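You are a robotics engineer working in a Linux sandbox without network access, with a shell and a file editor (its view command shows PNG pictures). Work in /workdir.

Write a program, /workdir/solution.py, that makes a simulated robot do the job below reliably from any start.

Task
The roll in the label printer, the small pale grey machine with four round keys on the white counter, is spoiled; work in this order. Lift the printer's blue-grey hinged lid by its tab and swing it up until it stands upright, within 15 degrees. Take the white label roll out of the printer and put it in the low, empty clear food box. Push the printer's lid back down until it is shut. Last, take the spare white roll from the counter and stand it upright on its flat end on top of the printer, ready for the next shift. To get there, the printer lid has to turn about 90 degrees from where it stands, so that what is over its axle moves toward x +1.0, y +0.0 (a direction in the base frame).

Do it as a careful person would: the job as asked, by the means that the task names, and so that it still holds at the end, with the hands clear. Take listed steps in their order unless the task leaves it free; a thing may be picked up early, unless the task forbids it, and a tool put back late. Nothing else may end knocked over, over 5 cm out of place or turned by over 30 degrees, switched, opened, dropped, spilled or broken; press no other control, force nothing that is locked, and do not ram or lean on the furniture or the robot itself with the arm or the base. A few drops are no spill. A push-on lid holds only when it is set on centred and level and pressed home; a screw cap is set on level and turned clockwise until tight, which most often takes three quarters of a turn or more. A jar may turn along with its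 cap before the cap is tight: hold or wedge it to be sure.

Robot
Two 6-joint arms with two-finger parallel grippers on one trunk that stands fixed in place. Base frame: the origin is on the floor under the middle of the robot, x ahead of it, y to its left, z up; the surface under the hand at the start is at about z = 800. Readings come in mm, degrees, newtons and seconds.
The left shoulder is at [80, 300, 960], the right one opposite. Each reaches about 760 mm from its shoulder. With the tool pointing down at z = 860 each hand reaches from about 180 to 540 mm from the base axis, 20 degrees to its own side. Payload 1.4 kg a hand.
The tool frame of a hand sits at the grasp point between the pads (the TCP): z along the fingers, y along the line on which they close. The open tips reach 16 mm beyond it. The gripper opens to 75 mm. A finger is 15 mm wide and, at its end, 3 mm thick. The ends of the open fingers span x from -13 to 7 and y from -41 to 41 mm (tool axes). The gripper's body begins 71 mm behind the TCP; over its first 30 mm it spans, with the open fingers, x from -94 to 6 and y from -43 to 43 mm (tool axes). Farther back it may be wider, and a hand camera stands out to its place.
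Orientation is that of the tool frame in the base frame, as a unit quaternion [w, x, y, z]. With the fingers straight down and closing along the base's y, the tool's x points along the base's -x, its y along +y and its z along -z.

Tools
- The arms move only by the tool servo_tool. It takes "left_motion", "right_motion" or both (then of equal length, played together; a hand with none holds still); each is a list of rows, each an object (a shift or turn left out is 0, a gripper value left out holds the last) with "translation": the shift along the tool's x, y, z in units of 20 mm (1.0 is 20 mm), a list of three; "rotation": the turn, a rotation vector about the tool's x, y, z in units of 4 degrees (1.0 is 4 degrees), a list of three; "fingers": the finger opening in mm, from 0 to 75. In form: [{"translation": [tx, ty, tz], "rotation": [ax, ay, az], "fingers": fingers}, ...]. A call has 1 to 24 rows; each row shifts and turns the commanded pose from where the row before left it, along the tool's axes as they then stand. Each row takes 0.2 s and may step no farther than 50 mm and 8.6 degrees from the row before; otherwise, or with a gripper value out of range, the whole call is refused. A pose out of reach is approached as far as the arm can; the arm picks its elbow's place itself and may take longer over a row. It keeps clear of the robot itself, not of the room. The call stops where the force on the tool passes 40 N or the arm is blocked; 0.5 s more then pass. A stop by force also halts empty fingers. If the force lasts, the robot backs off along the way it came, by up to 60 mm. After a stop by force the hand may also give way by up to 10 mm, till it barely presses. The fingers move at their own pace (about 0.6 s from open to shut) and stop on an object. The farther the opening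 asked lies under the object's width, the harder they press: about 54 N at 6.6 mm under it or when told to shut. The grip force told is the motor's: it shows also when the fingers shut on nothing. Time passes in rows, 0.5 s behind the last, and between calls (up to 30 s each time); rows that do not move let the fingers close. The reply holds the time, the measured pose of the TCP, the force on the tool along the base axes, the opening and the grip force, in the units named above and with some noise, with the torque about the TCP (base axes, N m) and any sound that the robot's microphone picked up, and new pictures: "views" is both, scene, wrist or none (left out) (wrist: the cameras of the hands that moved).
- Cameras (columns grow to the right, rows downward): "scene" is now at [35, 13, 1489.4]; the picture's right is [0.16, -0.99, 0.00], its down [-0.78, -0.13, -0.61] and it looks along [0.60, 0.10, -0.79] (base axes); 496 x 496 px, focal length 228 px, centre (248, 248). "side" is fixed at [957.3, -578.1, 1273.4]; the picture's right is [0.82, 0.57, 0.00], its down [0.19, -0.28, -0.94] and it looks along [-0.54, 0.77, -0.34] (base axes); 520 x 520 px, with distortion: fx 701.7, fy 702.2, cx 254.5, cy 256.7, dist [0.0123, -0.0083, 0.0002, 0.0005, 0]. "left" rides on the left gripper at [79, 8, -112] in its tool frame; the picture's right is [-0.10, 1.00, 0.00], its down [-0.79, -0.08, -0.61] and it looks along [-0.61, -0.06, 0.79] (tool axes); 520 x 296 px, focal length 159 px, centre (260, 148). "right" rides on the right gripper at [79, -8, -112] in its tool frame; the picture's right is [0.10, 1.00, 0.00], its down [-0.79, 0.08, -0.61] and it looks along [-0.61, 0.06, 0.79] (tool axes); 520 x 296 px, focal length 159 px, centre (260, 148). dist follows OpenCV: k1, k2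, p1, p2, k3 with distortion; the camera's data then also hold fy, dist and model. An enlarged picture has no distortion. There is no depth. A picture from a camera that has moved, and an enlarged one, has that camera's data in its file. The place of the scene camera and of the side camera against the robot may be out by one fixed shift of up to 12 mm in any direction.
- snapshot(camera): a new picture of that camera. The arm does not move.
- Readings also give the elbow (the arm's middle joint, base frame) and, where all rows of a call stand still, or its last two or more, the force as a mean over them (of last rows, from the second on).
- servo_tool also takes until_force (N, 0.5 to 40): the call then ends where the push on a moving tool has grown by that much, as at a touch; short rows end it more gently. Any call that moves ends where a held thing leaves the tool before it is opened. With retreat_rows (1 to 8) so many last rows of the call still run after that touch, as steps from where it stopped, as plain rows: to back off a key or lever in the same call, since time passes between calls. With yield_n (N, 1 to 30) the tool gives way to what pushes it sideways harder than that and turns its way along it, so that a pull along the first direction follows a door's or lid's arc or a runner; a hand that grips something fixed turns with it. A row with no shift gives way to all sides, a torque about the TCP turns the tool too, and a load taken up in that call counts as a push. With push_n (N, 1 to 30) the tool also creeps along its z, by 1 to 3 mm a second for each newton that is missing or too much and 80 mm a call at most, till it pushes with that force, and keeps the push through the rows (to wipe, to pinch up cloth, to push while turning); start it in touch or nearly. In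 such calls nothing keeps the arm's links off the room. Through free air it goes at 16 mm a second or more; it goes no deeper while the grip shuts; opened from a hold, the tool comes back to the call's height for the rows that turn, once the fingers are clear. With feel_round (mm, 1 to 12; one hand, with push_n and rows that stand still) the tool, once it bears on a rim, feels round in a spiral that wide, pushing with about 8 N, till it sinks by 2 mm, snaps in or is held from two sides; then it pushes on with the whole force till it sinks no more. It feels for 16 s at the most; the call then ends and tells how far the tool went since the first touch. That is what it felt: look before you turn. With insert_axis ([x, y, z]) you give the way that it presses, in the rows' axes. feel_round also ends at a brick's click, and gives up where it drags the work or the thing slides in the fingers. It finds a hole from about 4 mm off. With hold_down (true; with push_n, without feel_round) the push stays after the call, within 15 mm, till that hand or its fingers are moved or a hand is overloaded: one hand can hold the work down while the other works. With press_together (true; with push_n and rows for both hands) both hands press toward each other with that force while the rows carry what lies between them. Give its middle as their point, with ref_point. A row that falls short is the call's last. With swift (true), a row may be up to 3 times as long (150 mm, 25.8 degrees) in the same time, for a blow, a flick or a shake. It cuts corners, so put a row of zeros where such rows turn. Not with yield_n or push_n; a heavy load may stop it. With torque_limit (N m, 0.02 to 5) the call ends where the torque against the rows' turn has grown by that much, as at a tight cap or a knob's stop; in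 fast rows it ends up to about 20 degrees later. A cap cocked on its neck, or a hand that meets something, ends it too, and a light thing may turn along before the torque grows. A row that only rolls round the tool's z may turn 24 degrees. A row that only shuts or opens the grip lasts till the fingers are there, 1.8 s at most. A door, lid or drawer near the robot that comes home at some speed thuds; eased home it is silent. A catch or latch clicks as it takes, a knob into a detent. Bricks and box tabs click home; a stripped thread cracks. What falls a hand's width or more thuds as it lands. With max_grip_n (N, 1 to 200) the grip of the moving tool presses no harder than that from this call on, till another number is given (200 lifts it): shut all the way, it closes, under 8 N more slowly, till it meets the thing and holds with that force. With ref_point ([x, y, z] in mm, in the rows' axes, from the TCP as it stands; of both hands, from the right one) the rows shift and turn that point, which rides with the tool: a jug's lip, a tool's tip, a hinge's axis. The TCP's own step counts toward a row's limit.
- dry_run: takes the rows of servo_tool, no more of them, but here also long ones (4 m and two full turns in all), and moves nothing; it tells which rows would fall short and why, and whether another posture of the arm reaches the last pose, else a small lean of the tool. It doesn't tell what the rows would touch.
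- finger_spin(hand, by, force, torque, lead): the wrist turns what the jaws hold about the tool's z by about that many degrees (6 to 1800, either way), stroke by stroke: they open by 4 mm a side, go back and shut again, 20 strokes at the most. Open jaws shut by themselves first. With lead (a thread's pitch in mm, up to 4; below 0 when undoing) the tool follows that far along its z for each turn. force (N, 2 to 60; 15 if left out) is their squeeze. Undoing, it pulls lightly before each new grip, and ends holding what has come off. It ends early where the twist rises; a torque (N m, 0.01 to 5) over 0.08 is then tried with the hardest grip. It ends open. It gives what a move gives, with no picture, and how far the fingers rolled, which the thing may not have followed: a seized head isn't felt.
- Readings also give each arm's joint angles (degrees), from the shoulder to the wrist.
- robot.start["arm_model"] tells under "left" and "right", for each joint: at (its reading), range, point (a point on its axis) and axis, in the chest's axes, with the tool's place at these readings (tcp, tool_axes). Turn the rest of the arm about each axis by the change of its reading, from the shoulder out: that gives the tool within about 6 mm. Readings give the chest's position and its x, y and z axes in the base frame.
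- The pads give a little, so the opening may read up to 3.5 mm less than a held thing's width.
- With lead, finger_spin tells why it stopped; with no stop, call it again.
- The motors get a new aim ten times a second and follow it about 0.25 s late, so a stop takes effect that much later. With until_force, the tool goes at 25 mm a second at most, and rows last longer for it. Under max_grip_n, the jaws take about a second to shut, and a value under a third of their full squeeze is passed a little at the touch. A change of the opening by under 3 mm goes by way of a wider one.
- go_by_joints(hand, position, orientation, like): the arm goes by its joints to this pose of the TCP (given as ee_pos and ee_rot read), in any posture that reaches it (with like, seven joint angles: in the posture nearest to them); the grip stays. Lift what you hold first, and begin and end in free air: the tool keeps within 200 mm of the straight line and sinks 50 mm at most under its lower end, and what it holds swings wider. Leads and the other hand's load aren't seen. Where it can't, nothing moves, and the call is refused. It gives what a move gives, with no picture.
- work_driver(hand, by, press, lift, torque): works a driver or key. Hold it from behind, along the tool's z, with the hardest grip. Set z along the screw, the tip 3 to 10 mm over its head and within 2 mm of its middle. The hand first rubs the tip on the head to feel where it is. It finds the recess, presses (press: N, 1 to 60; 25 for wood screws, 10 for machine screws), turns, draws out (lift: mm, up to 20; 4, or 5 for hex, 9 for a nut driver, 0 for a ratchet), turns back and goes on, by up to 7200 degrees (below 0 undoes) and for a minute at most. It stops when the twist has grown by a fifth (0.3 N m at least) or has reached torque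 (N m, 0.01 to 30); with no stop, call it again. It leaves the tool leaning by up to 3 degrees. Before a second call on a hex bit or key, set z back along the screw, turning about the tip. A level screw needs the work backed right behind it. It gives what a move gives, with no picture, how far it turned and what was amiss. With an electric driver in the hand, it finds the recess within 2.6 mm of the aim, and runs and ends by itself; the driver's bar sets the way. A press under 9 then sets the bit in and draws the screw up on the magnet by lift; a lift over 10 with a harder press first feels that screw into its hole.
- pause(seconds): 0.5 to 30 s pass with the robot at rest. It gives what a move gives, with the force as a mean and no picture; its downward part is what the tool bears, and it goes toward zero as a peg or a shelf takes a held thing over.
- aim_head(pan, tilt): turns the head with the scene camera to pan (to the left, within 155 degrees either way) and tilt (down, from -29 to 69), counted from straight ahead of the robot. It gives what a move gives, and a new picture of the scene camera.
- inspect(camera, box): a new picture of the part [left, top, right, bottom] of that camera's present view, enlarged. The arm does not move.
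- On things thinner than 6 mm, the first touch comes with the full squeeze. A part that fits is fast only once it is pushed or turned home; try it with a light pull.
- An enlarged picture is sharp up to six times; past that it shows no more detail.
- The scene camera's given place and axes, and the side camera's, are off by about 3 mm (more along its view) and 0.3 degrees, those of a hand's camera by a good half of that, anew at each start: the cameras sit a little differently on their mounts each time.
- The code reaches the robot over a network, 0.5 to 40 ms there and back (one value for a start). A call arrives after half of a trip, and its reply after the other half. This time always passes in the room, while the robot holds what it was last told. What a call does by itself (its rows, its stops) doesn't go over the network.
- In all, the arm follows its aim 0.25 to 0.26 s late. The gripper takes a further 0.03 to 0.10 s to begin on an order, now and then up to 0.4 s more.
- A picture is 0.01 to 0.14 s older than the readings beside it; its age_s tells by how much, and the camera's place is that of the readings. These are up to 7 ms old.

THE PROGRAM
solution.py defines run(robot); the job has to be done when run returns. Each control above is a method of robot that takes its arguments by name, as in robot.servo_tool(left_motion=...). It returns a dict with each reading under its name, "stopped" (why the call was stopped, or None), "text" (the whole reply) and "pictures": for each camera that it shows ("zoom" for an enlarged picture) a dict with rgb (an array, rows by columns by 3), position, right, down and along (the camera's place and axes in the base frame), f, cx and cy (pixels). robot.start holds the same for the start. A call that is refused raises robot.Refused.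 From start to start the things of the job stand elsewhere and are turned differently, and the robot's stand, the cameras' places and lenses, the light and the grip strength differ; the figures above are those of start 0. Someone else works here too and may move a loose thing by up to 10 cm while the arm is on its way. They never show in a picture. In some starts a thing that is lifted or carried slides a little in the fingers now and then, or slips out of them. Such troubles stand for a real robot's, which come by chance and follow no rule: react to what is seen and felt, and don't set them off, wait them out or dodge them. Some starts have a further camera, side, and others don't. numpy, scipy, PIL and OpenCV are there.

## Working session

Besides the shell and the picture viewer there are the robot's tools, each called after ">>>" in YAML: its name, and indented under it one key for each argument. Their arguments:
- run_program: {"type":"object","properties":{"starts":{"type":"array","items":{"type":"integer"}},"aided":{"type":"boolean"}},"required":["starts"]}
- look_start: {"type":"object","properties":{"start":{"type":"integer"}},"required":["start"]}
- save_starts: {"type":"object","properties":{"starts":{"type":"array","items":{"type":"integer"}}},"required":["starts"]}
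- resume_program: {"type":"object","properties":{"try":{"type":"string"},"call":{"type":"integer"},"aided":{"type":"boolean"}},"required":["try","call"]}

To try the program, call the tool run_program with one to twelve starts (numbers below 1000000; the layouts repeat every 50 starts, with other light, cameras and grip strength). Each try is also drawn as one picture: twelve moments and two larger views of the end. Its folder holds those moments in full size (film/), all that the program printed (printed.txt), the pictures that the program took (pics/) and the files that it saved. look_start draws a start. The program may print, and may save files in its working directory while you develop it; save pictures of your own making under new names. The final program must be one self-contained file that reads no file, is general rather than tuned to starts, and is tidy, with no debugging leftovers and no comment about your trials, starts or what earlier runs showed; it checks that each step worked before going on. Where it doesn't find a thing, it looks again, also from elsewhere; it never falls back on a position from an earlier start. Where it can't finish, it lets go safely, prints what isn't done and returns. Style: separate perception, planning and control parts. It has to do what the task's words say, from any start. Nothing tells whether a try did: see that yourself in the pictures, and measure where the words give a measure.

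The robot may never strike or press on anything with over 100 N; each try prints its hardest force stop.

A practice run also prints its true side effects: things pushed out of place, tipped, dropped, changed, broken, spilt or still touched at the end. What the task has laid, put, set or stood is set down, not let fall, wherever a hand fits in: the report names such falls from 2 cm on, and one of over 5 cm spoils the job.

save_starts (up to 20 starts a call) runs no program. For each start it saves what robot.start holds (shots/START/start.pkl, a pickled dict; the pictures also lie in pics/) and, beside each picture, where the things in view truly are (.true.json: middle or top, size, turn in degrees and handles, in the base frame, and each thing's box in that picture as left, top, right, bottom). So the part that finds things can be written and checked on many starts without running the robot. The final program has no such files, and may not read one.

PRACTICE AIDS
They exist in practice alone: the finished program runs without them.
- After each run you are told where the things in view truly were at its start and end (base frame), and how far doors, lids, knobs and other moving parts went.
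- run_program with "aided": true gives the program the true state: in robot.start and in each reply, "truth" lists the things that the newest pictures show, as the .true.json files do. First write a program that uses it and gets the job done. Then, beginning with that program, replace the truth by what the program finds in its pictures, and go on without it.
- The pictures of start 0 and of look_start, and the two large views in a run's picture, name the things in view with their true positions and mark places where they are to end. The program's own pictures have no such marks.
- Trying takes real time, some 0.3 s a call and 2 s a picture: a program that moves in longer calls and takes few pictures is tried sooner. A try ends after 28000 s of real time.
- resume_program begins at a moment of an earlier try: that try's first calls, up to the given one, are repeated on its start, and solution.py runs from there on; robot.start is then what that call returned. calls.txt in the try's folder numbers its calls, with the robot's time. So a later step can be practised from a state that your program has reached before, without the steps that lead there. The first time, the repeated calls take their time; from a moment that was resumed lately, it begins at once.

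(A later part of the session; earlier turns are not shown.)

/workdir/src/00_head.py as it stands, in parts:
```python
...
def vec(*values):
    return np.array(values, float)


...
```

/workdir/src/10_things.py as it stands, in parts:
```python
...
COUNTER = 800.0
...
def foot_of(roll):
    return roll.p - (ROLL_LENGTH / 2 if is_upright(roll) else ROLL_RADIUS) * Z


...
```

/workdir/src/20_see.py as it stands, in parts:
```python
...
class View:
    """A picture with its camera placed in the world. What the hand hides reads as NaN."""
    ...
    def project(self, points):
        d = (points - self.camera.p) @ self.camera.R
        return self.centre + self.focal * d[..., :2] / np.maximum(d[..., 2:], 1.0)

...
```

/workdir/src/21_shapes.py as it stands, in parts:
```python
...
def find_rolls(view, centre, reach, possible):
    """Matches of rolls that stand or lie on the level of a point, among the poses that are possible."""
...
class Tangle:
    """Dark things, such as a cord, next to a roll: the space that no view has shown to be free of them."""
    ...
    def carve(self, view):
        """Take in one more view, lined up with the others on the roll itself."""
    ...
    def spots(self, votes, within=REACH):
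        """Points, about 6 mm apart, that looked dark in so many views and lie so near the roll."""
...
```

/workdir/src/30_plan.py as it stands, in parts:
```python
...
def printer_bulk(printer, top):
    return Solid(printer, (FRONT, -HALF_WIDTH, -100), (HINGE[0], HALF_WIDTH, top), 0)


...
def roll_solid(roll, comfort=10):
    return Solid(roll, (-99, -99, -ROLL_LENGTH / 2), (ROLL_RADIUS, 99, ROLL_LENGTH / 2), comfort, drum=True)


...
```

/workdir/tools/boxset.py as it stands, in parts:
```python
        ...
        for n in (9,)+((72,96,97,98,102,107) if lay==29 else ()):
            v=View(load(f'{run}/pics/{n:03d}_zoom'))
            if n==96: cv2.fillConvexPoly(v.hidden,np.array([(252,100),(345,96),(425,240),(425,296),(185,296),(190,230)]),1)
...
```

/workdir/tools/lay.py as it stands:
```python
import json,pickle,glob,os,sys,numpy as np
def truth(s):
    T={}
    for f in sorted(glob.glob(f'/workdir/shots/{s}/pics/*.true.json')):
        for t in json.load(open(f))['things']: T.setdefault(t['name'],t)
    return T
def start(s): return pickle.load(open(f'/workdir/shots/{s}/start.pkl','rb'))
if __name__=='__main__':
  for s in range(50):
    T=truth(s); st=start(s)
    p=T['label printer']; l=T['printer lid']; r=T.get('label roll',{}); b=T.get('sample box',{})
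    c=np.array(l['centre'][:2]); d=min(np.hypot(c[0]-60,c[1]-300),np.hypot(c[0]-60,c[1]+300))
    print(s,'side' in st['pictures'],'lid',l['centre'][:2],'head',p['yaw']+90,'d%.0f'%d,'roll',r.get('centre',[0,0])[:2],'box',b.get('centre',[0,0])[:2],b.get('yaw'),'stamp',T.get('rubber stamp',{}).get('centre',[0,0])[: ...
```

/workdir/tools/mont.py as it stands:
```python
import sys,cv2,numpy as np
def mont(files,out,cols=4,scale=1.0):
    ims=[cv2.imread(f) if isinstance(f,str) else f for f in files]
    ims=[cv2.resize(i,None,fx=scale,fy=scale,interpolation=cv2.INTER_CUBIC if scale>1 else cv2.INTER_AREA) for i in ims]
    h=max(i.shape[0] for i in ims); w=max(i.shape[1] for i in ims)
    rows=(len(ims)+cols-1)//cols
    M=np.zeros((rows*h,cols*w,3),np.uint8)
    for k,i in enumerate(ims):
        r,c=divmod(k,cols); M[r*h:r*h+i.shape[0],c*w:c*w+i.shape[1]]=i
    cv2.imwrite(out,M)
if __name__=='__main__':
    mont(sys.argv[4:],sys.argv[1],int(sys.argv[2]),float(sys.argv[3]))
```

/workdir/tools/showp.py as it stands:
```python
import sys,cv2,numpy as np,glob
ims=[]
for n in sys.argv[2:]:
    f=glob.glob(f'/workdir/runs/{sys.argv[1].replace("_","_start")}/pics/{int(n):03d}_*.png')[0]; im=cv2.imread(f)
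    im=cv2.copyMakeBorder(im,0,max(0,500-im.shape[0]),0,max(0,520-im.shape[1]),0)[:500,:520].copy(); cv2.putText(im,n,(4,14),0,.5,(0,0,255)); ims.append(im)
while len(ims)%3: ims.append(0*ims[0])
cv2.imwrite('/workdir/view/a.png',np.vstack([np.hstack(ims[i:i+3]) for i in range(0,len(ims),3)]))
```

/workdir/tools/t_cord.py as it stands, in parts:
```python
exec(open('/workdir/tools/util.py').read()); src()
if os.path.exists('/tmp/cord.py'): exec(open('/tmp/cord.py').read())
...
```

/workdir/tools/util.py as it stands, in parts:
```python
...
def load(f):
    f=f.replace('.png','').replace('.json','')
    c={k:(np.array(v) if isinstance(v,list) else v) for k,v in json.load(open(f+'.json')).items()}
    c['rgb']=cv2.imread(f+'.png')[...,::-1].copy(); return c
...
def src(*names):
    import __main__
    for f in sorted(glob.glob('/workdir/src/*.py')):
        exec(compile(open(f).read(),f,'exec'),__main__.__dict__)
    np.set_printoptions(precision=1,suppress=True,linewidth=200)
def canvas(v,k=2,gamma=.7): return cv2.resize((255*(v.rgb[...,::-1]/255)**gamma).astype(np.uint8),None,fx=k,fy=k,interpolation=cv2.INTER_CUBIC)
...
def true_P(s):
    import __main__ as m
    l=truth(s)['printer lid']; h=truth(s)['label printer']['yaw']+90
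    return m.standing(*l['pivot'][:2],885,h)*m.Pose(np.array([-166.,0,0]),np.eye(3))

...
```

View /workdir/view/a.png

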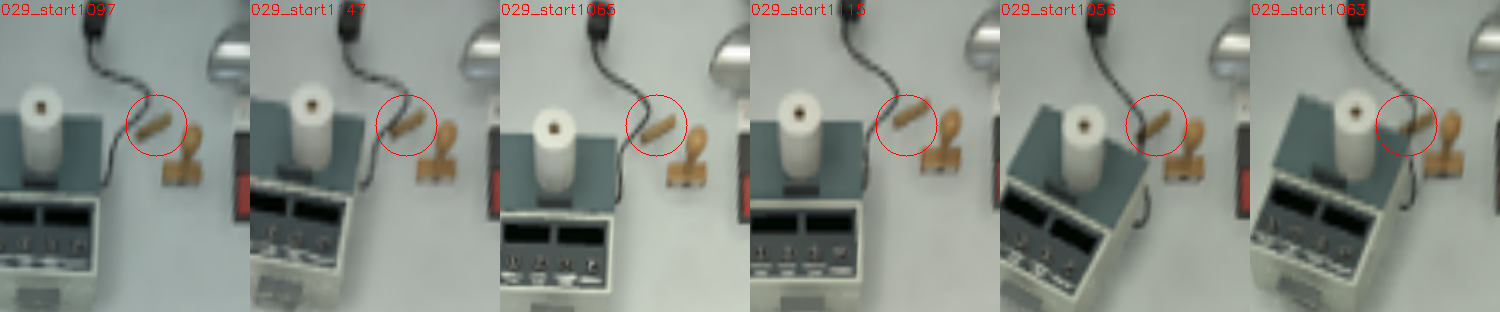

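View /workdir/runs/029_start1147/film.png

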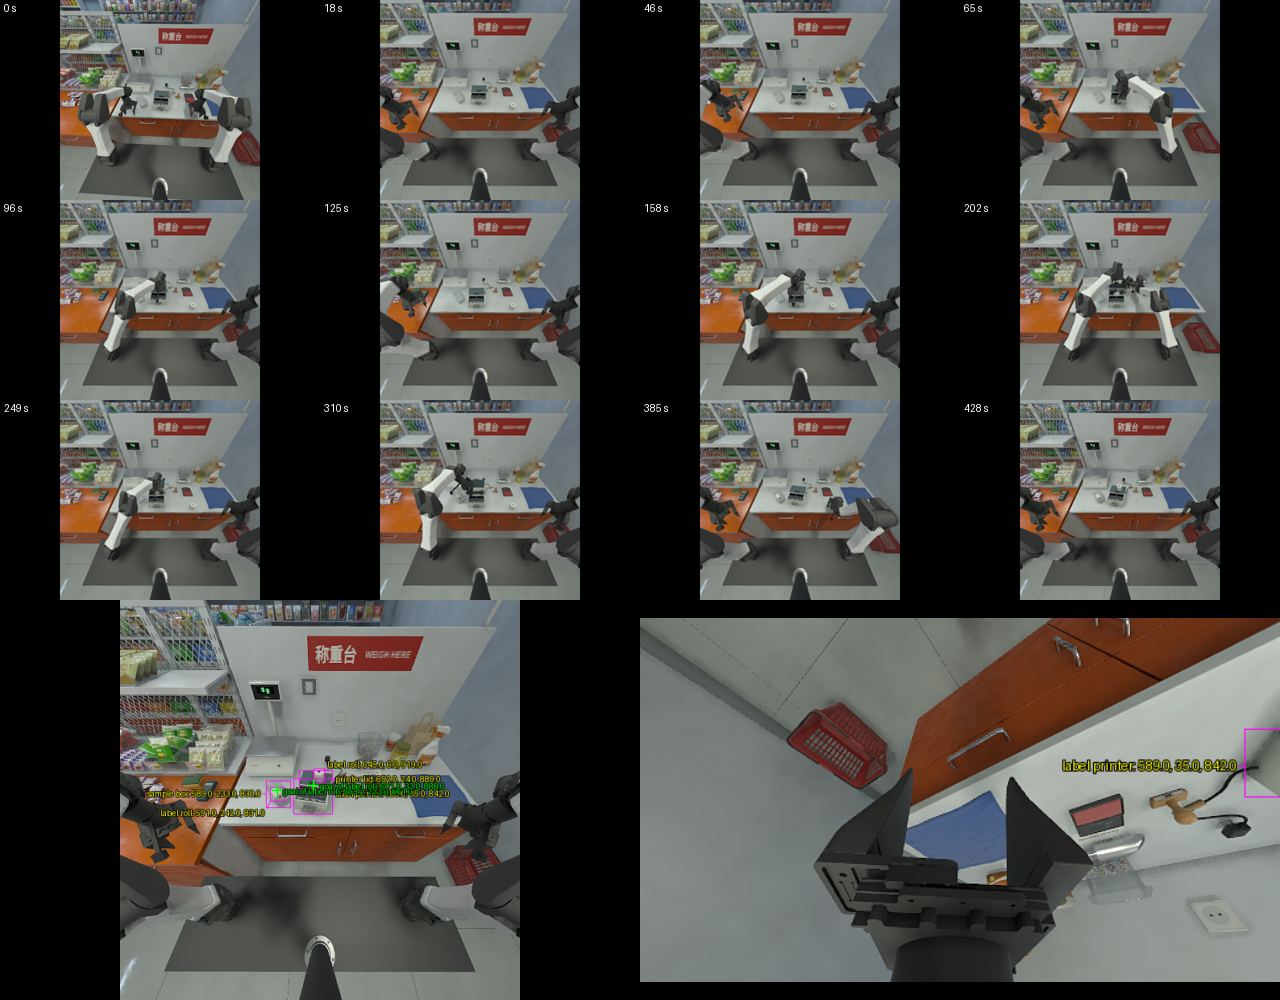

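```bash
cd /workdir; ls runs/029_start1147; head -3 runs/029_start1147/calls.txt; sed -n 40,80p runs/029_start1147/calls.txt | cut -c1-200; cat src/40_ctl.py
```

```text
calls.txt
film
film.png
pics
printed.txt
solution.py
1 1.4 s servo_tool
2 2.7 s servo_tool
3 7.1 s servo_tool
40 92.6 s inspect
41 95.8 s servo_tool
42 95.8 s inspect
43 97.6 s servo_tool
44 98.8 s servo_tool
45 99.9 s servo_tool
46 100.8 s servo_tool
47 101.8 s servo_tool
48 104.5 s servo_tool
49 108.1 s servo_tool
50 110.0 s servo_tool
51 111.1 s servo_tool
52 112.1 s servo_tool
53 113.0 s servo_tool
54 115.8 s servo_tool
55 117.7 s servo_tool
56 119.6 s servo_tool
57 125.1 s servo_tool
58 126.5 s servo_tool
59 126.5 s inspect
60 141.7 s servo_tool
61 142.8 s servo_tool
62 143.7 s servo_tool
63 143.8 s inspect
64 149.8 s servo_tool
65 151.0 s servo_tool
66 156.5 s servo_tool
67 157.3 s servo_tool
68 158.2 s servo_tool
69 158.2 s inspect
70 165.8 s servo_tool
71 165.8 s inspect
72 167.6 s servo_tool
73 168.5 s servo_tool
74 169.5 s servo_tool
75 170.4 s servo_tool
76 171.3 s servo_tool
77 174.9 s servo_tool
78 180.2 s servo_tool
79 181.4 s servo_tool
80 182.5 s servo_tool
# ======================================================================================
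# Control
# ======================================================================================

ROW_SHIFT, ROW_TURN, ROWS_PER_CALL = 20.0, 4.0, 24
FREE_STEP, CARRY_STEP, NEAR_STEP, FINE_STEP = 30.0, 18.0, 8.0, 4.0
MOST_LEAD = vec(4, 4, 4, 15, 6, 4)
HEAD_TILT = 52.0


def spread_out(start, waypoints, step):
    """Poses along straight lines through the waypoints, no farther apart than a step."""
    poses = []
    for end in waypoints:
        distance, angle = start.gap(end)
        count = max(1, math.ceil(max(distance / step, angle / min(7.0, 1.0 + step / 4))))
        poses += [start.toward(end, k / count) for k in range(1, count + 1)]
        start = end
    return poses


class Head:
    """The scene camera."""

    def __init__(self, robot):
        self.robot, self.correction, self.picture, self.pan = robot, WORLD, None, None

    def aim(self, pan):
        if pan != self.pan:
            self.pan, self.picture = pan, self.robot.aim_head(pan=pan, tilt=HEAD_TILT)["pictures"]["scene"]

    def look(self, points):
        """An enlarged picture of these points."""
        box = View(self.picture, self.correction).box_around(points)
        return View(self.robot.inspect(camera="scene", box=box)["pictures"]["zoom"], self.correction)


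class Arm:
    """Moves one arm through world poses and keeps its latest readings."""

    def __init__(self, robot, side):
        self.robot, self.side, self.model = robot, side, ArmModel(side)
        self.reply = robot.start
        self.first_reading = self.reading()
        self.command = self.reading()       # the servo's own aim, in the readings' frame
        self.aim = self.pose()              # where the tool should be, in the world
        self.trim = np.zeros(3)             # lead of the command that makes up for friction
        self.opening = OPEN
        self.hold = None                    # how it holds a roll
        self.way_out = []                   # poses that lead back to free air

    def value(self, name):
        return self.reply[f"{self.side}_{name}"]

    def reading(self):
        w, x, y, z = self.value("ee_rot")
        return Pose(vec(*self.value("ee_pos")), Rotation.from_quat([x, y, z, w]).as_matrix())

    def pose(self):
        return self.model.to_world(self.reading())

    def width(self):
        return self.value("grip_width")

    def holds(self, width):
        return -4.5 < self.width() - width < 2.5

    def _send(self, commands, fingers=None, **options):
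        """Run commanded poses, one a row. Returns why the arm stopped, if it did."""
        for first in range(0, len(commands), ROWS_PER_CALL):
            rows = []
            for command in commands[first:first + ROWS_PER_CALL]:
                step = self.command.inverse() * command
                rows.append({"translation": (step.p / ROW_SHIFT).tolist(),
                             "rotation": (rotvec_of(step.R) / ROW_TURN).tolist()})
                if fingers is not None:
                    rows[-1]["fingers"] = float(fingers)
                self.command = command
            self.reply = self.robot.servo_tool(**{f"{self.side}_motion": rows}, **options)
            if self.reply["stopped"] or "out of reach" in self.reply["text"]:
                self.command, self.aim, self.trim = self.reading(), self.pose(), np.zeros(3)
                return self.reply["stopped"] or "out of reach"
        return None

    def follow(self, waypoints, step=FREE_STEP, **options):
        """Move through world poses. Returns why the arm stopped early, if it did."""
        targets = [within_reach(self.side, self.model.to_reading(pose).shifted(self.trim)) for pose in waypoints]
        self.aim = waypoints[-1]
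        return self._send(spread_out(self.command, targets, step), **options)

    def move(self, waypoints, step=FREE_STEP, **options):
        """Move through world poses where nothing should be in the way."""
        stopped = self.follow(waypoints, step, **options)
        if stopped:
            raise Trouble(f"the {self.side} arm was stopped: {stopped}")

    def settle(self, tolerance=1.8, tries=2):
        """Lead the command until the soft joints have brought the tool to its aim."""
        for _ in range(tries):
            miss = self.aim.p - self.pose().p
            if np.linalg.norm(miss) < tolerance:
                break
            self.trim = np.clip(self.trim + miss, -10, 10)
            self.move([self.aim, self.aim], FINE_STEP)

    def enter(self, way, touch=False):
        """Follow a way into a tight place, correcting as it goes, but not once it is in touch."""
        for k, pose in enumerate(way[1:], 1):
            self.way_out = way[:k][::-1]
            self.move([pose], NEAR_STEP)
            if k < len(way) - 1 or not touch:
                self.settle(tries=2 if k == len(way) - 2 else 1)

    def leave(self):
        way, self.way_out, self.trim = self.way_out, self.way_out[-1:], np.zeros(3)
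        if way:
            self.move(way, NEAR_STEP)
        self.way_out = []

    def haul(self, waypoints):
        """Take a load through poses, then lead each joint by as much as it lags, up to a limit."""
        self.move(waypoints, FINE_STEP)
        goal, lead = self.model.joints(self.aim)[0], np.zeros(6)
        for _ in range(4):
            if self.pose().gap(waypoints[-1])[0] < 5:
                break
            lead = np.clip(lead + 0.8 * (goal - inverse(self.side, self.reading())[0]), -MOST_LEAD, MOST_LEAD)
            led = within_reach(self.side, forward(self.side, goal + lead))
            if self._send(spread_out(self.command, [led], FINE_STEP)):
                break

    def relax(self):
        """Stop pushing against whatever the hand touches."""
        self.trim = np.zeros(3)
        self.move([self.pose()], FINE_STEP)

    def set_fingers(self, opening, rows=4, **options):
        if opening != self.opening:
            self.opening = opening
            self._send([self.command] * rows, opening, **options)

    def grip(self, force, width):
        """Shut the fingers with a limited force on something of a known width."""
        self.set_fingers(0.0, 7, max_grip_n=force)
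        if not self.holds(width):
            raise Trouble(f"the {self.side} hand closed to {self.width():.0f} mm instead of {width:.0f} mm")

    def learn(self, in_tool, in_world, covariance):
        self.model.learn(self.reading(), in_tool, in_world, covariance)
        self.aim = self.model.to_world(self.command.shifted(-self.trim))

    def look(self, points):
        """An enlarged picture of these points by the hand camera, with the hand masked."""
        self._send([self.command] * 2)
        tool = self.pose()
        box = View(self.robot.start["pictures"][self.side], tool * self.first_reading.inverse()).box_around(points)
        view = View(self.robot.inspect(camera=self.side, box=box)["pictures"]["zoom"], tool * self.reading().inverse())
        for solid in hand_solids(self.width()):
            view.hide(tool.carry(solid))
        return view
```

```bash
cd /workdir; cat runs/028_start1052/printed.txt; awk '$2>290 && $2<460' runs/028_start1052/calls.txt | tr '\n' ';'; echo; ls runs/028_start1052/pics/*.png | xargs -n1 basename | tr '\n' ' '; echo; cat runs/027_start1031/printed.txt;  awk '$2>290' runs/027_start1031/calls.txt | tr '\n' ';'; ls runs/027_start1031/pics/*.png | xargs -n1 basename | tr '\n' ' '
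```

```text
Looking again: the right arm was stopped: stopped in row 2 (right hand): the force on the tool passed its limit at 40 N (the readings are from after the stop); the commanded pose is now the measured one.
Looking again: the right arm was stopped: stopped in row 4 (right hand): the held thing left the tool; the commanded pose is now the measured one.
Done.
134 290.2 s servo_tool;135 291.6 s servo_tool;136 293.5 s servo_tool;137 293.5 s inspect;138 294.5 s inspect;139 295.1 s inspect;140 296.3 s inspect;141 296.9 s inspect;142 302.9 s servo_tool;143 304.8 s servo_tool;144 305.8 s servo_tool;145 305.8 s inspect;146 309.6 s servo_tool;147 310.5 s servo_tool;148 310.5 s inspect;149 314.3 s servo_tool;150 315.2 s servo_tool;151 315.2 s inspect;152 318.7 s servo_tool;153 325.1 s servo_tool;154 326.0 s servo_tool;155 326.0 s inspect;156 327.7 s servo_tool;157 328.8 s servo_tool;158 330.3 s servo_tool;159 331.4 s servo_tool;160 332.3 s servo_tool;161 333.2 s servo_tool;162 334.6 s servo_tool;163 335.5 s servo_tool;164 336.4 s servo_tool;165 337.3 s servo_tool;166 338.4 s servo_tool;167 339.3 s servo_tool;168 340.4 s servo_tool;169 345.8 s servo_tool;170 348.9 s servo_tool;171 348.9 s inspect;172 349.6 s inspect;173 350.6 s inspect;174 351.3 s inspect;175 355.7 s servo_tool;176 356.6 s servo_tool;177 356.6 s inspect;178 360.5 s servo_tool;179 361.4 s servo_tool;180 361.4 s inspect;181 365.2 s servo_tool;182 366.1 s servo_tool;183 366.2 s inspect;184 369.9 s servo_tool;185 376.1 s servo_tool;186 377.0 s servo_tool;187 377.1 s inspect;188 378.7 s servo_tool;189 379.6 s servo_tool;190 380.9 s servo_tool;191 381.8 s servo_tool;192 382.7 s servo_tool;193 385.6 s servo_tool;194 388.8 s servo_tool;195 395.2 s servo_tool;196 397.7 s servo_tool;197 398.6 s servo_tool;198 398.7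 s inspect;199 398.8 s inspect;200 401.7 s servo_tool;201 403.0 s servo_tool;202 403.7 s servo_tool;203 405.4 s servo_tool;204 406.6 s servo_tool;205 411.9 s servo_tool;206 413.2 s servo_tool;207 413.2 s inspect;208 413.8 s inspect;209 414.8 s inspect;210 415.3 s inspect;211 416.0 s inspect;212 417.2 s inspect;213 418.6 s inspect;
000_left.png 000_right.png 000_scene.png 000_side.png 006_scene.png 007_zoom.png 008_zoom.png 009_zoom.png 010_zoom.png 012_zoom.png 017_zoom.png 021_zoom.png 025_zoom.png 032_zoom.png 036_zoom.png 040_zoom.png 043_zoom.png 048_zoom.png 055_zoom.png 058_zoom.png 070_zoom.png 090_zoom.png 091_zoom.png 096_zoom.png 099_zoom.png 114_zoom.png 128_zoom.png 129_zoom.png 130_zoom.png 135_zoom.png 139_zoom.png 152_zoom.png 168_zoom.png 169_zoom.png 170_zoom.png 171_zoom.png 172_zoom.png 176_zoom.png 180_zoom.png 183_zoom.png 188_zoom.png 205_zoom.png 206_zoom.png 207_zoom.png 208_zoom.png 211_zoom.png 214_zoom.png 218_zoom.png 222_zoom.png 234_zoom.png 235_zoom.png 244_zoom.png 245_zoom.png 246_zoom.png 247_zoom.png 248_zoom.png 249_zoom.png 250_zoom.png 
Looking again: the right hand closed to 0 mm instead of 54 mm.
Done.
141 290.6 s servo_tool;142 291.4 s servo_tool;143 293.7 s servo_tool;144 293.8 s inspect;145 294.3 s inspect;146 294.9 s inspect;147 295.9 s inspect;148 296.4 s inspect;149 300.6 s servo_tool;150 301.5 s servo_tool;151 301.5 s inspect;152 305.3 s servo_tool;153 306.2 s servo_tool;154 306.2 s inspect;155 309.9 s servo_tool;156 310.8 s servo_tool;157 310.8 s inspect;158 314.3 s servo_tool;159 320.7 s servo_tool;160 321.6 s servo_tool;161 321.6 s inspect;162 323.3 s servo_tool;163 324.4 s servo_tool;164 325.9 s servo_tool;165 327.1 s servo_tool;166 328.0 s servo_tool;167 328.9 s servo_tool;168 329.8 s servo_tool;169 330.8 s servo_tool;170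 331.7 s servo_tool;171 332.6 s servo_tool;172 333.5 s servo_tool;173 337.9 s servo_tool;174 338.8 s servo_tool;175 340.7 s servo_tool;176 345.5 s servo_tool;177 348.6 s servo_tool;178 348.6 s inspect;179 349.2 s inspect;180 350.2 s inspect;181 350.7 s inspect;182 357.3 s servo_tool;183 358.2 s servo_tool;184 358.2 s inspect;185 359.8 s servo_tool;186 361.0 s servo_tool;187 362.3 s servo_tool;188 363.2 s servo_tool;189 364.1 s servo_tool;190 366.9 s servo_tool;191 370.0 s servo_tool;192 376.3 s servo_tool;193 378.8 s servo_tool;194 379.7 s servo_tool;195 379.7 s inspect;196 379.9 s inspect;197 383.5 s servo_tool;198 384.8 s servo_tool;199 386.1 s servo_tool;200 387.3 s servo_tool;201 388.6 s servo_tool;202 389.5 s servo_tool;203 390.4 s servo_tool;204 392.0 s servo_tool;205 394.7 s servo_tool;206 400.0 s servo_tool;207 401.6 s servo_tool;208 403.5 s servo_tool;209 403.5 s inspect;210 404.2 s inspect;211 405.0 s inspect;000_left.png 000_right.png 000_scene.png 000_side.png 006_scene.png 007_zoom.png 008_zoom.png 009_zoom.png 010_zoom.png 012_zoom.png 013_zoom.png 014_zoom.png 019_zoom.png 023_zoom.png 027_zoom.png 034_zoom.png 038_zoom.png 042_zoom.png 046_zoom.png 051_zoom.png 058_zoom.png 061_zoom.png 075_zoom.png 097_zoom.png 098_zoom.png 102_zoom.png 104_zoom.png 122_zoom.png 135_zoom.png 136_zoom.png 137_zoom.png 142_zoom.png 145_zoom.png 159_zoom.png 175_zoom.png 176_zoom.png 177_zoom.png 178_zoom.png 180_zoom.png 183_zoom.png 186_zoom.png 189_zoom.png 194_zoom.png 212_zoom.png 213_zoom.png 215_zoom.png 216_zoom.png 219_zoom.png 231_zoom.png 232_zoom.png 246_zoom.png 247_zoom.png 248_zoom.png 
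```

```bash
cd /workdir; python3 tools/showp.py 028_1052 172 176 180 183 188 207 208 222 234
```

```text
(no output)
```

View /workdir/view/a.png

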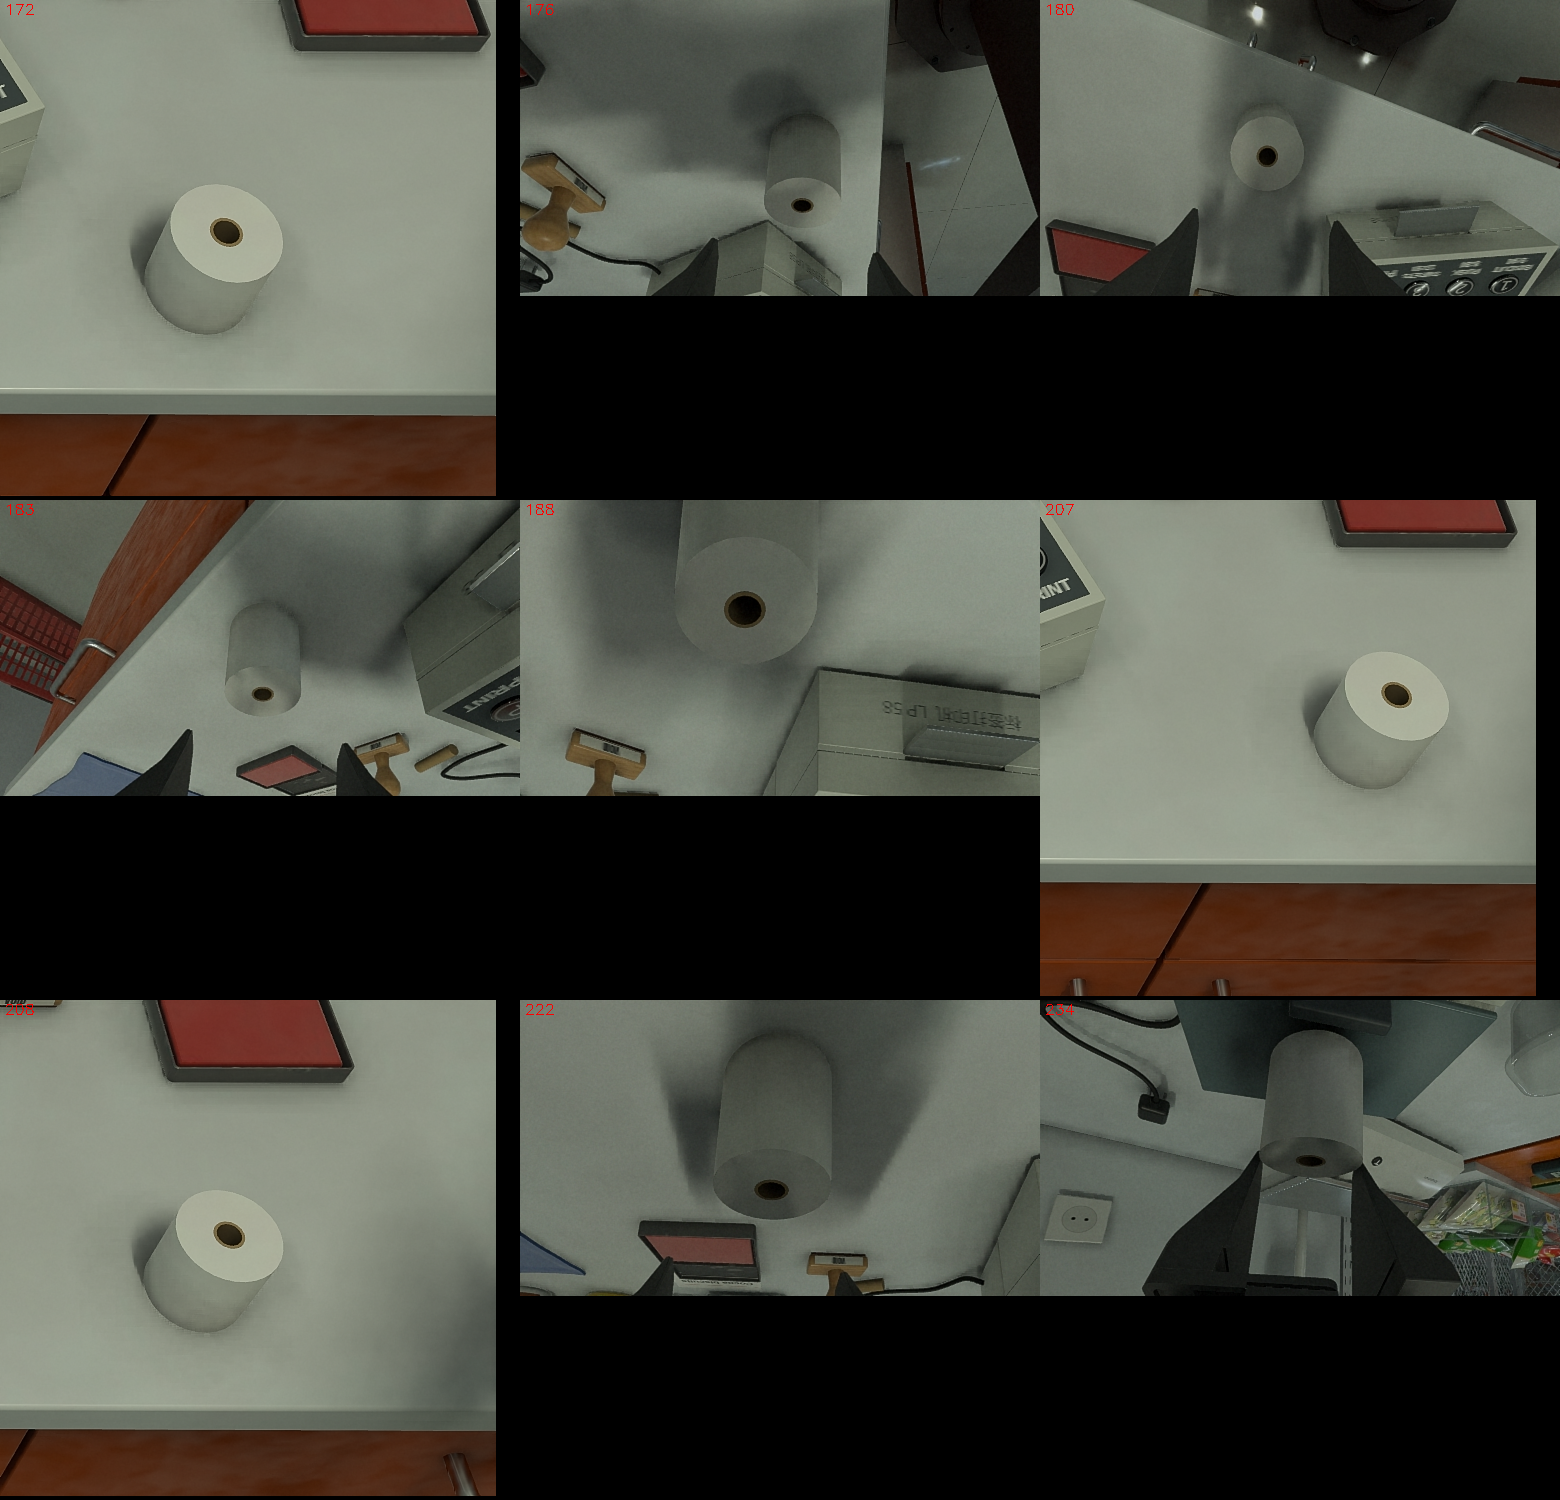

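```bash
cd /workdir; cat > tools/t_tangle.py <<'EOF'
exec(open('/workdir/tools/util.py').read()); src()
import re
cases=eval(sys.argv[1])
ims=[]
for run,nums in cases:
    s=int(run.split('_')[1]); d=f'/workdir/runs/{run.replace("_","_start")}/pics/'
    views=[View(load(d+f'{n:03d}_zoom')) for n in nums]
    v=views[0]
    P=true_P(s%50)
    c=v.camera; ray=c.R@vec((248-v.centre[0])/v.f,(248-v.centre[1])/v.f,1) if hasattr(v,'centre') else None
    ctr=c.p+ray*(COUNTER+30-c.p[2])/ray[2]; ctr[2]=COUNTER
    m=max(find_rolls(v,ctr,40,lambda r:abs(r.R[:,2,2])>.9),key=lambda m:m.score); roll=m.pose
    t=Tangle(roll, roll_solid(roll), printer_bulk(P, 4)._replace(rounding=3))
    t.carve(v); S=t.spots(1,28)
    print(run,roll.p,round(m.score,2),'trigger',len(S), (S-foot_of(roll)).min(0) if len(S) else '',(S-foot_of(roll)).max(0) if len(S) else '')
    im=canvas(v,1)
    for p in v.project(S): cv2.circle(im,tuple(int(a) for a in p),2,(0,0,255),-1)
    for w in views[1:]: t.carve(w)
    S=t.spots(2); print('   final',len(S),(S-foot_of(roll)).min(0) if len(S) else '',(S-foot_of(roll)).max(0) if len(S) else '')
    for p in v.project(S): cv2.circle(im,tuple(int(a) for a in p),2,(255,0,0),-1)
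    ims.append(cv2.resize(im,(496,496)))
while len(ims)%3: ims.append(0*ims[0])
cv2.imwrite('/workdir/view/a.png',np.vstack([np.hstack(ims[i:i+3]) for i in range(0,len(ims),3)]))
EOF
sed -n 1,60p src/20_see.py; python3 tools/t_tangle.py "[('028_1052',[172,176,180,183]),('028_1052',[208,211,214,218]),('027_1031',[180,183,186,189])]"
```

```text
# ======================================================================================
# Perception
# ======================================================================================

class View:
    """A picture with its camera placed in the world. What the hand hides reads as NaN."""

    def __init__(self, picture, correction=None):
        self.rgb = np.asarray(picture["rgb"]).astype(np.float32)
        axes = np.stack([picture["right"], picture["down"], picture["along"]], 1)
        self.camera = Pose(np.array(picture["position"], float), Rotation.from_matrix(axes).as_matrix())
        if correction is not None:
            self.camera = correction * self.camera
        self.focal, self.centre = picture["f"], vec(picture["cx"], picture["cy"]) - 0.5
        self.grey = self.rgb.mean(2)
        self.hidden = np.zeros(self.grey.shape, np.uint8)

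    def project(self, points):
        d = (points - self.camera.p) @ self.camera.R
        return self.centre + self.focal * d[..., :2] / np.maximum(d[..., 2:], 1.0)

    def pixels_per_mm(self, point):
        return self.focal / np.linalg.norm(point - self.camera.p)

    def box_around(self, points):
        """The part of the picture, of the picture's own shape, that shows these points."""
        size = vec(*self.grey.shape[::-1])
        pixels = np.clip(self.project(points), 0, size)
        extent = size * np.clip((np.ptp(pixels, axis=0) / size).max(), 1 / 6, 1)
        corner = np.clip((pixels.min(0) + pixels.max(0) - extent) / 2, 0, size - extent)
        return [int(round(v)) for v in (*corner, *(corner + extent))]

    def hide(self, points):
        """Mask the convex solid spanned by these points."""
        ahead = points[(points - self.camera.p) @ self.camera.R[:, 2] > 10]
        if len(ahead) > 2:
            hull = cv2.convexHull(np.clip(self.project(ahead), -5000, 5000).astype(np.int32))
            cv2.fillConvexPoly(self.hidden, hull, 1)

    def smooth(self, blur, image=None):
        image = self.grey if image is None else image
        shown = (self.hidden == 0).astype(np.float32)
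        weight = cv2.GaussianBlur(shown, (0, 0), blur)
        out = cv2.GaussianBlur(image * shown, (0, 0), blur) / (weight + 1e-6)
        return np.where(shown > 0, out, np.nan).astype(np.float32)

    @staticmethod
    def sample(image, pixels):
        flat = pixels.reshape(-1, 2).astype(np.float32)
        padded = np.concatenate([flat, np.zeros((-len(flat) % 2048, 2), np.float32)]).reshape(-1, 2048, 2)
        values = cv2.remap(image, padded, None, cv2.INTER_LINEAR, borderValue=(np.nan,) * 3)
        return values.reshape((-1,) + image.shape[2:])[:len(flat)].reshape(pixels.shape[:-1] + image.shape[2:])


# ---- Edge models: rows of (point, tangent, direction toward the brighter side) ----

def line_edges(start, end, bright, gap=4.0):
    start, end = vec(*start), vec(*end)
    count = max(3, int(np.linalg.norm(end - start) / gap))
    points = start + np.linspace(0.05, 0.95, count)[:, None] * (end - start)Traceback (most recent call last):
  File "/workdir/tools/t_tangle.py", line 10, in <module>
    c=v.camera; ray=c.R@vec((248-v.centre[0])/v.f,(248-v.centre[1])/v.f,1) if hasattr(v,'centre') else None
                                              ^^^
AttributeError: 'View' object has no attribute 'f'
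```

```bash
cd /workdir; sed -i 's/v\.f,/v.focal,/g' tools/t_tangle.py; python3 tools/t_tangle.py "[('028_1052',[172,176,180,183]),('028_1052',[208,211,214,218]),('027_1031',[180,183,186,189])]"; sed -n 1,75p src/21_shapes.py
```

```text
# ---- Pale things on a pale counter: matching outlines to the directions of edges ----

# Points and tangents of a thing's edges, how much each counts, rows of points on its faces along which
# the shade is even, and at each point the direction toward the darker side, or zero if neither is.
Outline = namedtuple("Outline", "points tangents weights faces darker", defaults=(None,))
Match = namedtuple("Match", "pose score")
SURE, LIKELY = 0.72, 0.53           # scores that end a search
EXPECTED, KNOWN = 0.42, 0.3         # scores that will do where the thing should be, or is known to be


def disc(radius):
    return cv2.getStructuringElement(cv2.MORPH_ELLIPSE, (2 * round(radius) + 1,) * 2)


def without_cords(view, scale):
    """The view with long, thin, dark things masked."""
    tone = cv2.GaussianBlur(np.log(view.grey + 8), (0, 0), 0.7)
    grooves = (cv2.morphologyEx(tone, cv2.MORPH_BLACKHAT, disc(8 * scale)) > 0.5) & (view.hidden == 0)
    _, labels, boxes, _ = cv2.connectedComponentsWithStats(np.uint8(grooves))
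    long = np.hypot(boxes[:, 2], boxes[:, 3]) > 38 * scale
    masked = copy.copy(view)
    masked.hidden = view.hidden | cv2.dilate(np.uint8(grooves & long[labels]), disc(scale + 1))
    return masked


def mean_of_seen(values, weights):
    """A weighted mean that leaves out NaN, unless too much is left out."""
    seen = np.isfinite(values) * weights
    return (np.nan_to_num(values) * seen).sum(-1) / np.maximum(seen.sum(-1), 0.75 * weights.sum(-1))


class Matcher:
    """Scores outlines against one view. Paper may be so much darker (as a logarithm) than the pale things."""

    def __init__(self, view, scale, darkest=0.6):
        self.view, self.scale, self.fields = view, scale, {}
        gy, gx = np.gradient(view.smooth(max(1.0, 0.9 * scale), 100 * np.log(view.grey + 25)))
        power = gx ** 2 + gy ** 2
        floor = max(5 * np.nanpercentile(power, 30), (0.35 / scale) ** 2)
        self.directions = np.nan_to_num(np.dstack([gx ** 2 - gy ** 2, 2 * gx * gy]) / (power + floor)[..., None])
        self.directions *= np.nan_to_num(power / (power + 12 * floor) + 0.5)[..., None] / 1.2
        self.unseen = np.where(np.isfinite(power), 0, np.nan).astype(np.float32)
        colour = np.log(cv2.GaussianBlur(view.rgb, (0, 0), 1.5 * scale) + 8)
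        pale = (view.grey > np.percentile(view.grey, 60)) & (np.ptp(colour, axis=2) < 0.45)
        colour -= np.median(colour[pale] if pale.any() else colour.reshape(-1, 3), 0)
        self.teal = np.clip((colour[..., 1:].mean(2) - colour[..., 0]) / 0.13, 0, 1) + self.unseen
        self.tinted = np.clip(np.ptp(colour, axis=2) / 0.12 - 0.6, 0, 1) + self.unseen
        self.shade = -colour.mean(2) + self.unseen
        self.unlike_paper = np.maximum(self.tinted, np.clip((self.shade / darkest - 1) * 2, 0, 1))

    def field(self, blur):
        if blur not in self.fields:
            spread = cv2.GaussianBlur(self.directions, (0, 0), blur * self.scale)
            self.fields[blur] = (spread * math.hypot(1, blur / 2.5) + self.unseen[..., None]).astype(np.float32)
        return self.fields[blur]

    def edge_score(self, outline, blur):
        pixels = self.view.project(outline.points)
        u, v = np.moveaxis(unit(self.view.project(outline.points + outline.tangents) - pixels), -1, 0)
        field = self.view.sample(self.field(blur), pixels)
        agreement = np.minimum(field[..., 0] * (v * v - u * u) - field[..., 1] * 2 * u * v, 1)
        return mean_of_seen(agreement, outline.weights)

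    def step_score(self, outline, blur):
        """How well the shade steps across the outline, faintly and the right way."""
        offset = (1.5 + 1.3 * blur) * unit(outline.darker)
        dark, light = (self.view.sample(self.shade, self.view.project(outline.points + d)) for d in (offset, -offset))
        agreement = np.clip((dark - light) / 0.04, -1, 1) * np.clip((0.55 - abs(dark - light)) / 0.2, 0, 1)
        return mean_of_seen(agreement, np.linalg.norm(outline.darker, axis=-1))

    def mean_at(self, image, points, unseen=0.0):
        return np.nan_to_num(self.view.sample(image, self.view.project(points)), nan=unseen).mean(-1)
Traceback (most recent call last):
  File "/workdir/tools/t_tangle.py", line 12, in <module>
    m=max(find_rolls(v,ctr,40,lambda r:abs(r.R[:,2,2])>.9),key=lambda m:m.score); roll=m.pose
          ~~~~~~~~~~^^^^^^^^^^^^^^^^^^^^^^^^^^^^^^^^^^^^^^
  File "/workdir/src/21_shapes.py", line 198, in find_rolls
    matches += matcher.find(roll_outline, rolls.pick(possible(rolls)), (4, 4, 2, 0, 0, 8 * lying), 4)
               ~~~~~~~~~~~~^^^^^^^^^^^^^^^^^^^^^^^^^^^^^^^^^^^^^^^^^^^^^^^^^^^^^^^^^^^^^^^^^^^^^^^^^^
  File "/workdir/src/21_shapes.py", line 107, in find
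    poses = poses.pick(np.isfinite(self.view.sample(self.unseen, self.view.project(poses.p))))
                                   ~~~~~~~~~~~~~~~~^^^^^^^^^^^^^^^^^^^^^^^^^^^^^^^^^^^^^^^^^
  File "/workdir/src/20_see.py", line 51, in sample
    values = cv2.remap(image, padded, None, cv2.INTER_LINEAR, borderValue=(np.nan,) * 3)
cv2.error: OpenCV(4.12.0) /io/opencv/modules/imgproc/src/imgwarp.cpp:1703: error: (-215:Assertion failed) !_map1.empty() in function 'remap'
```

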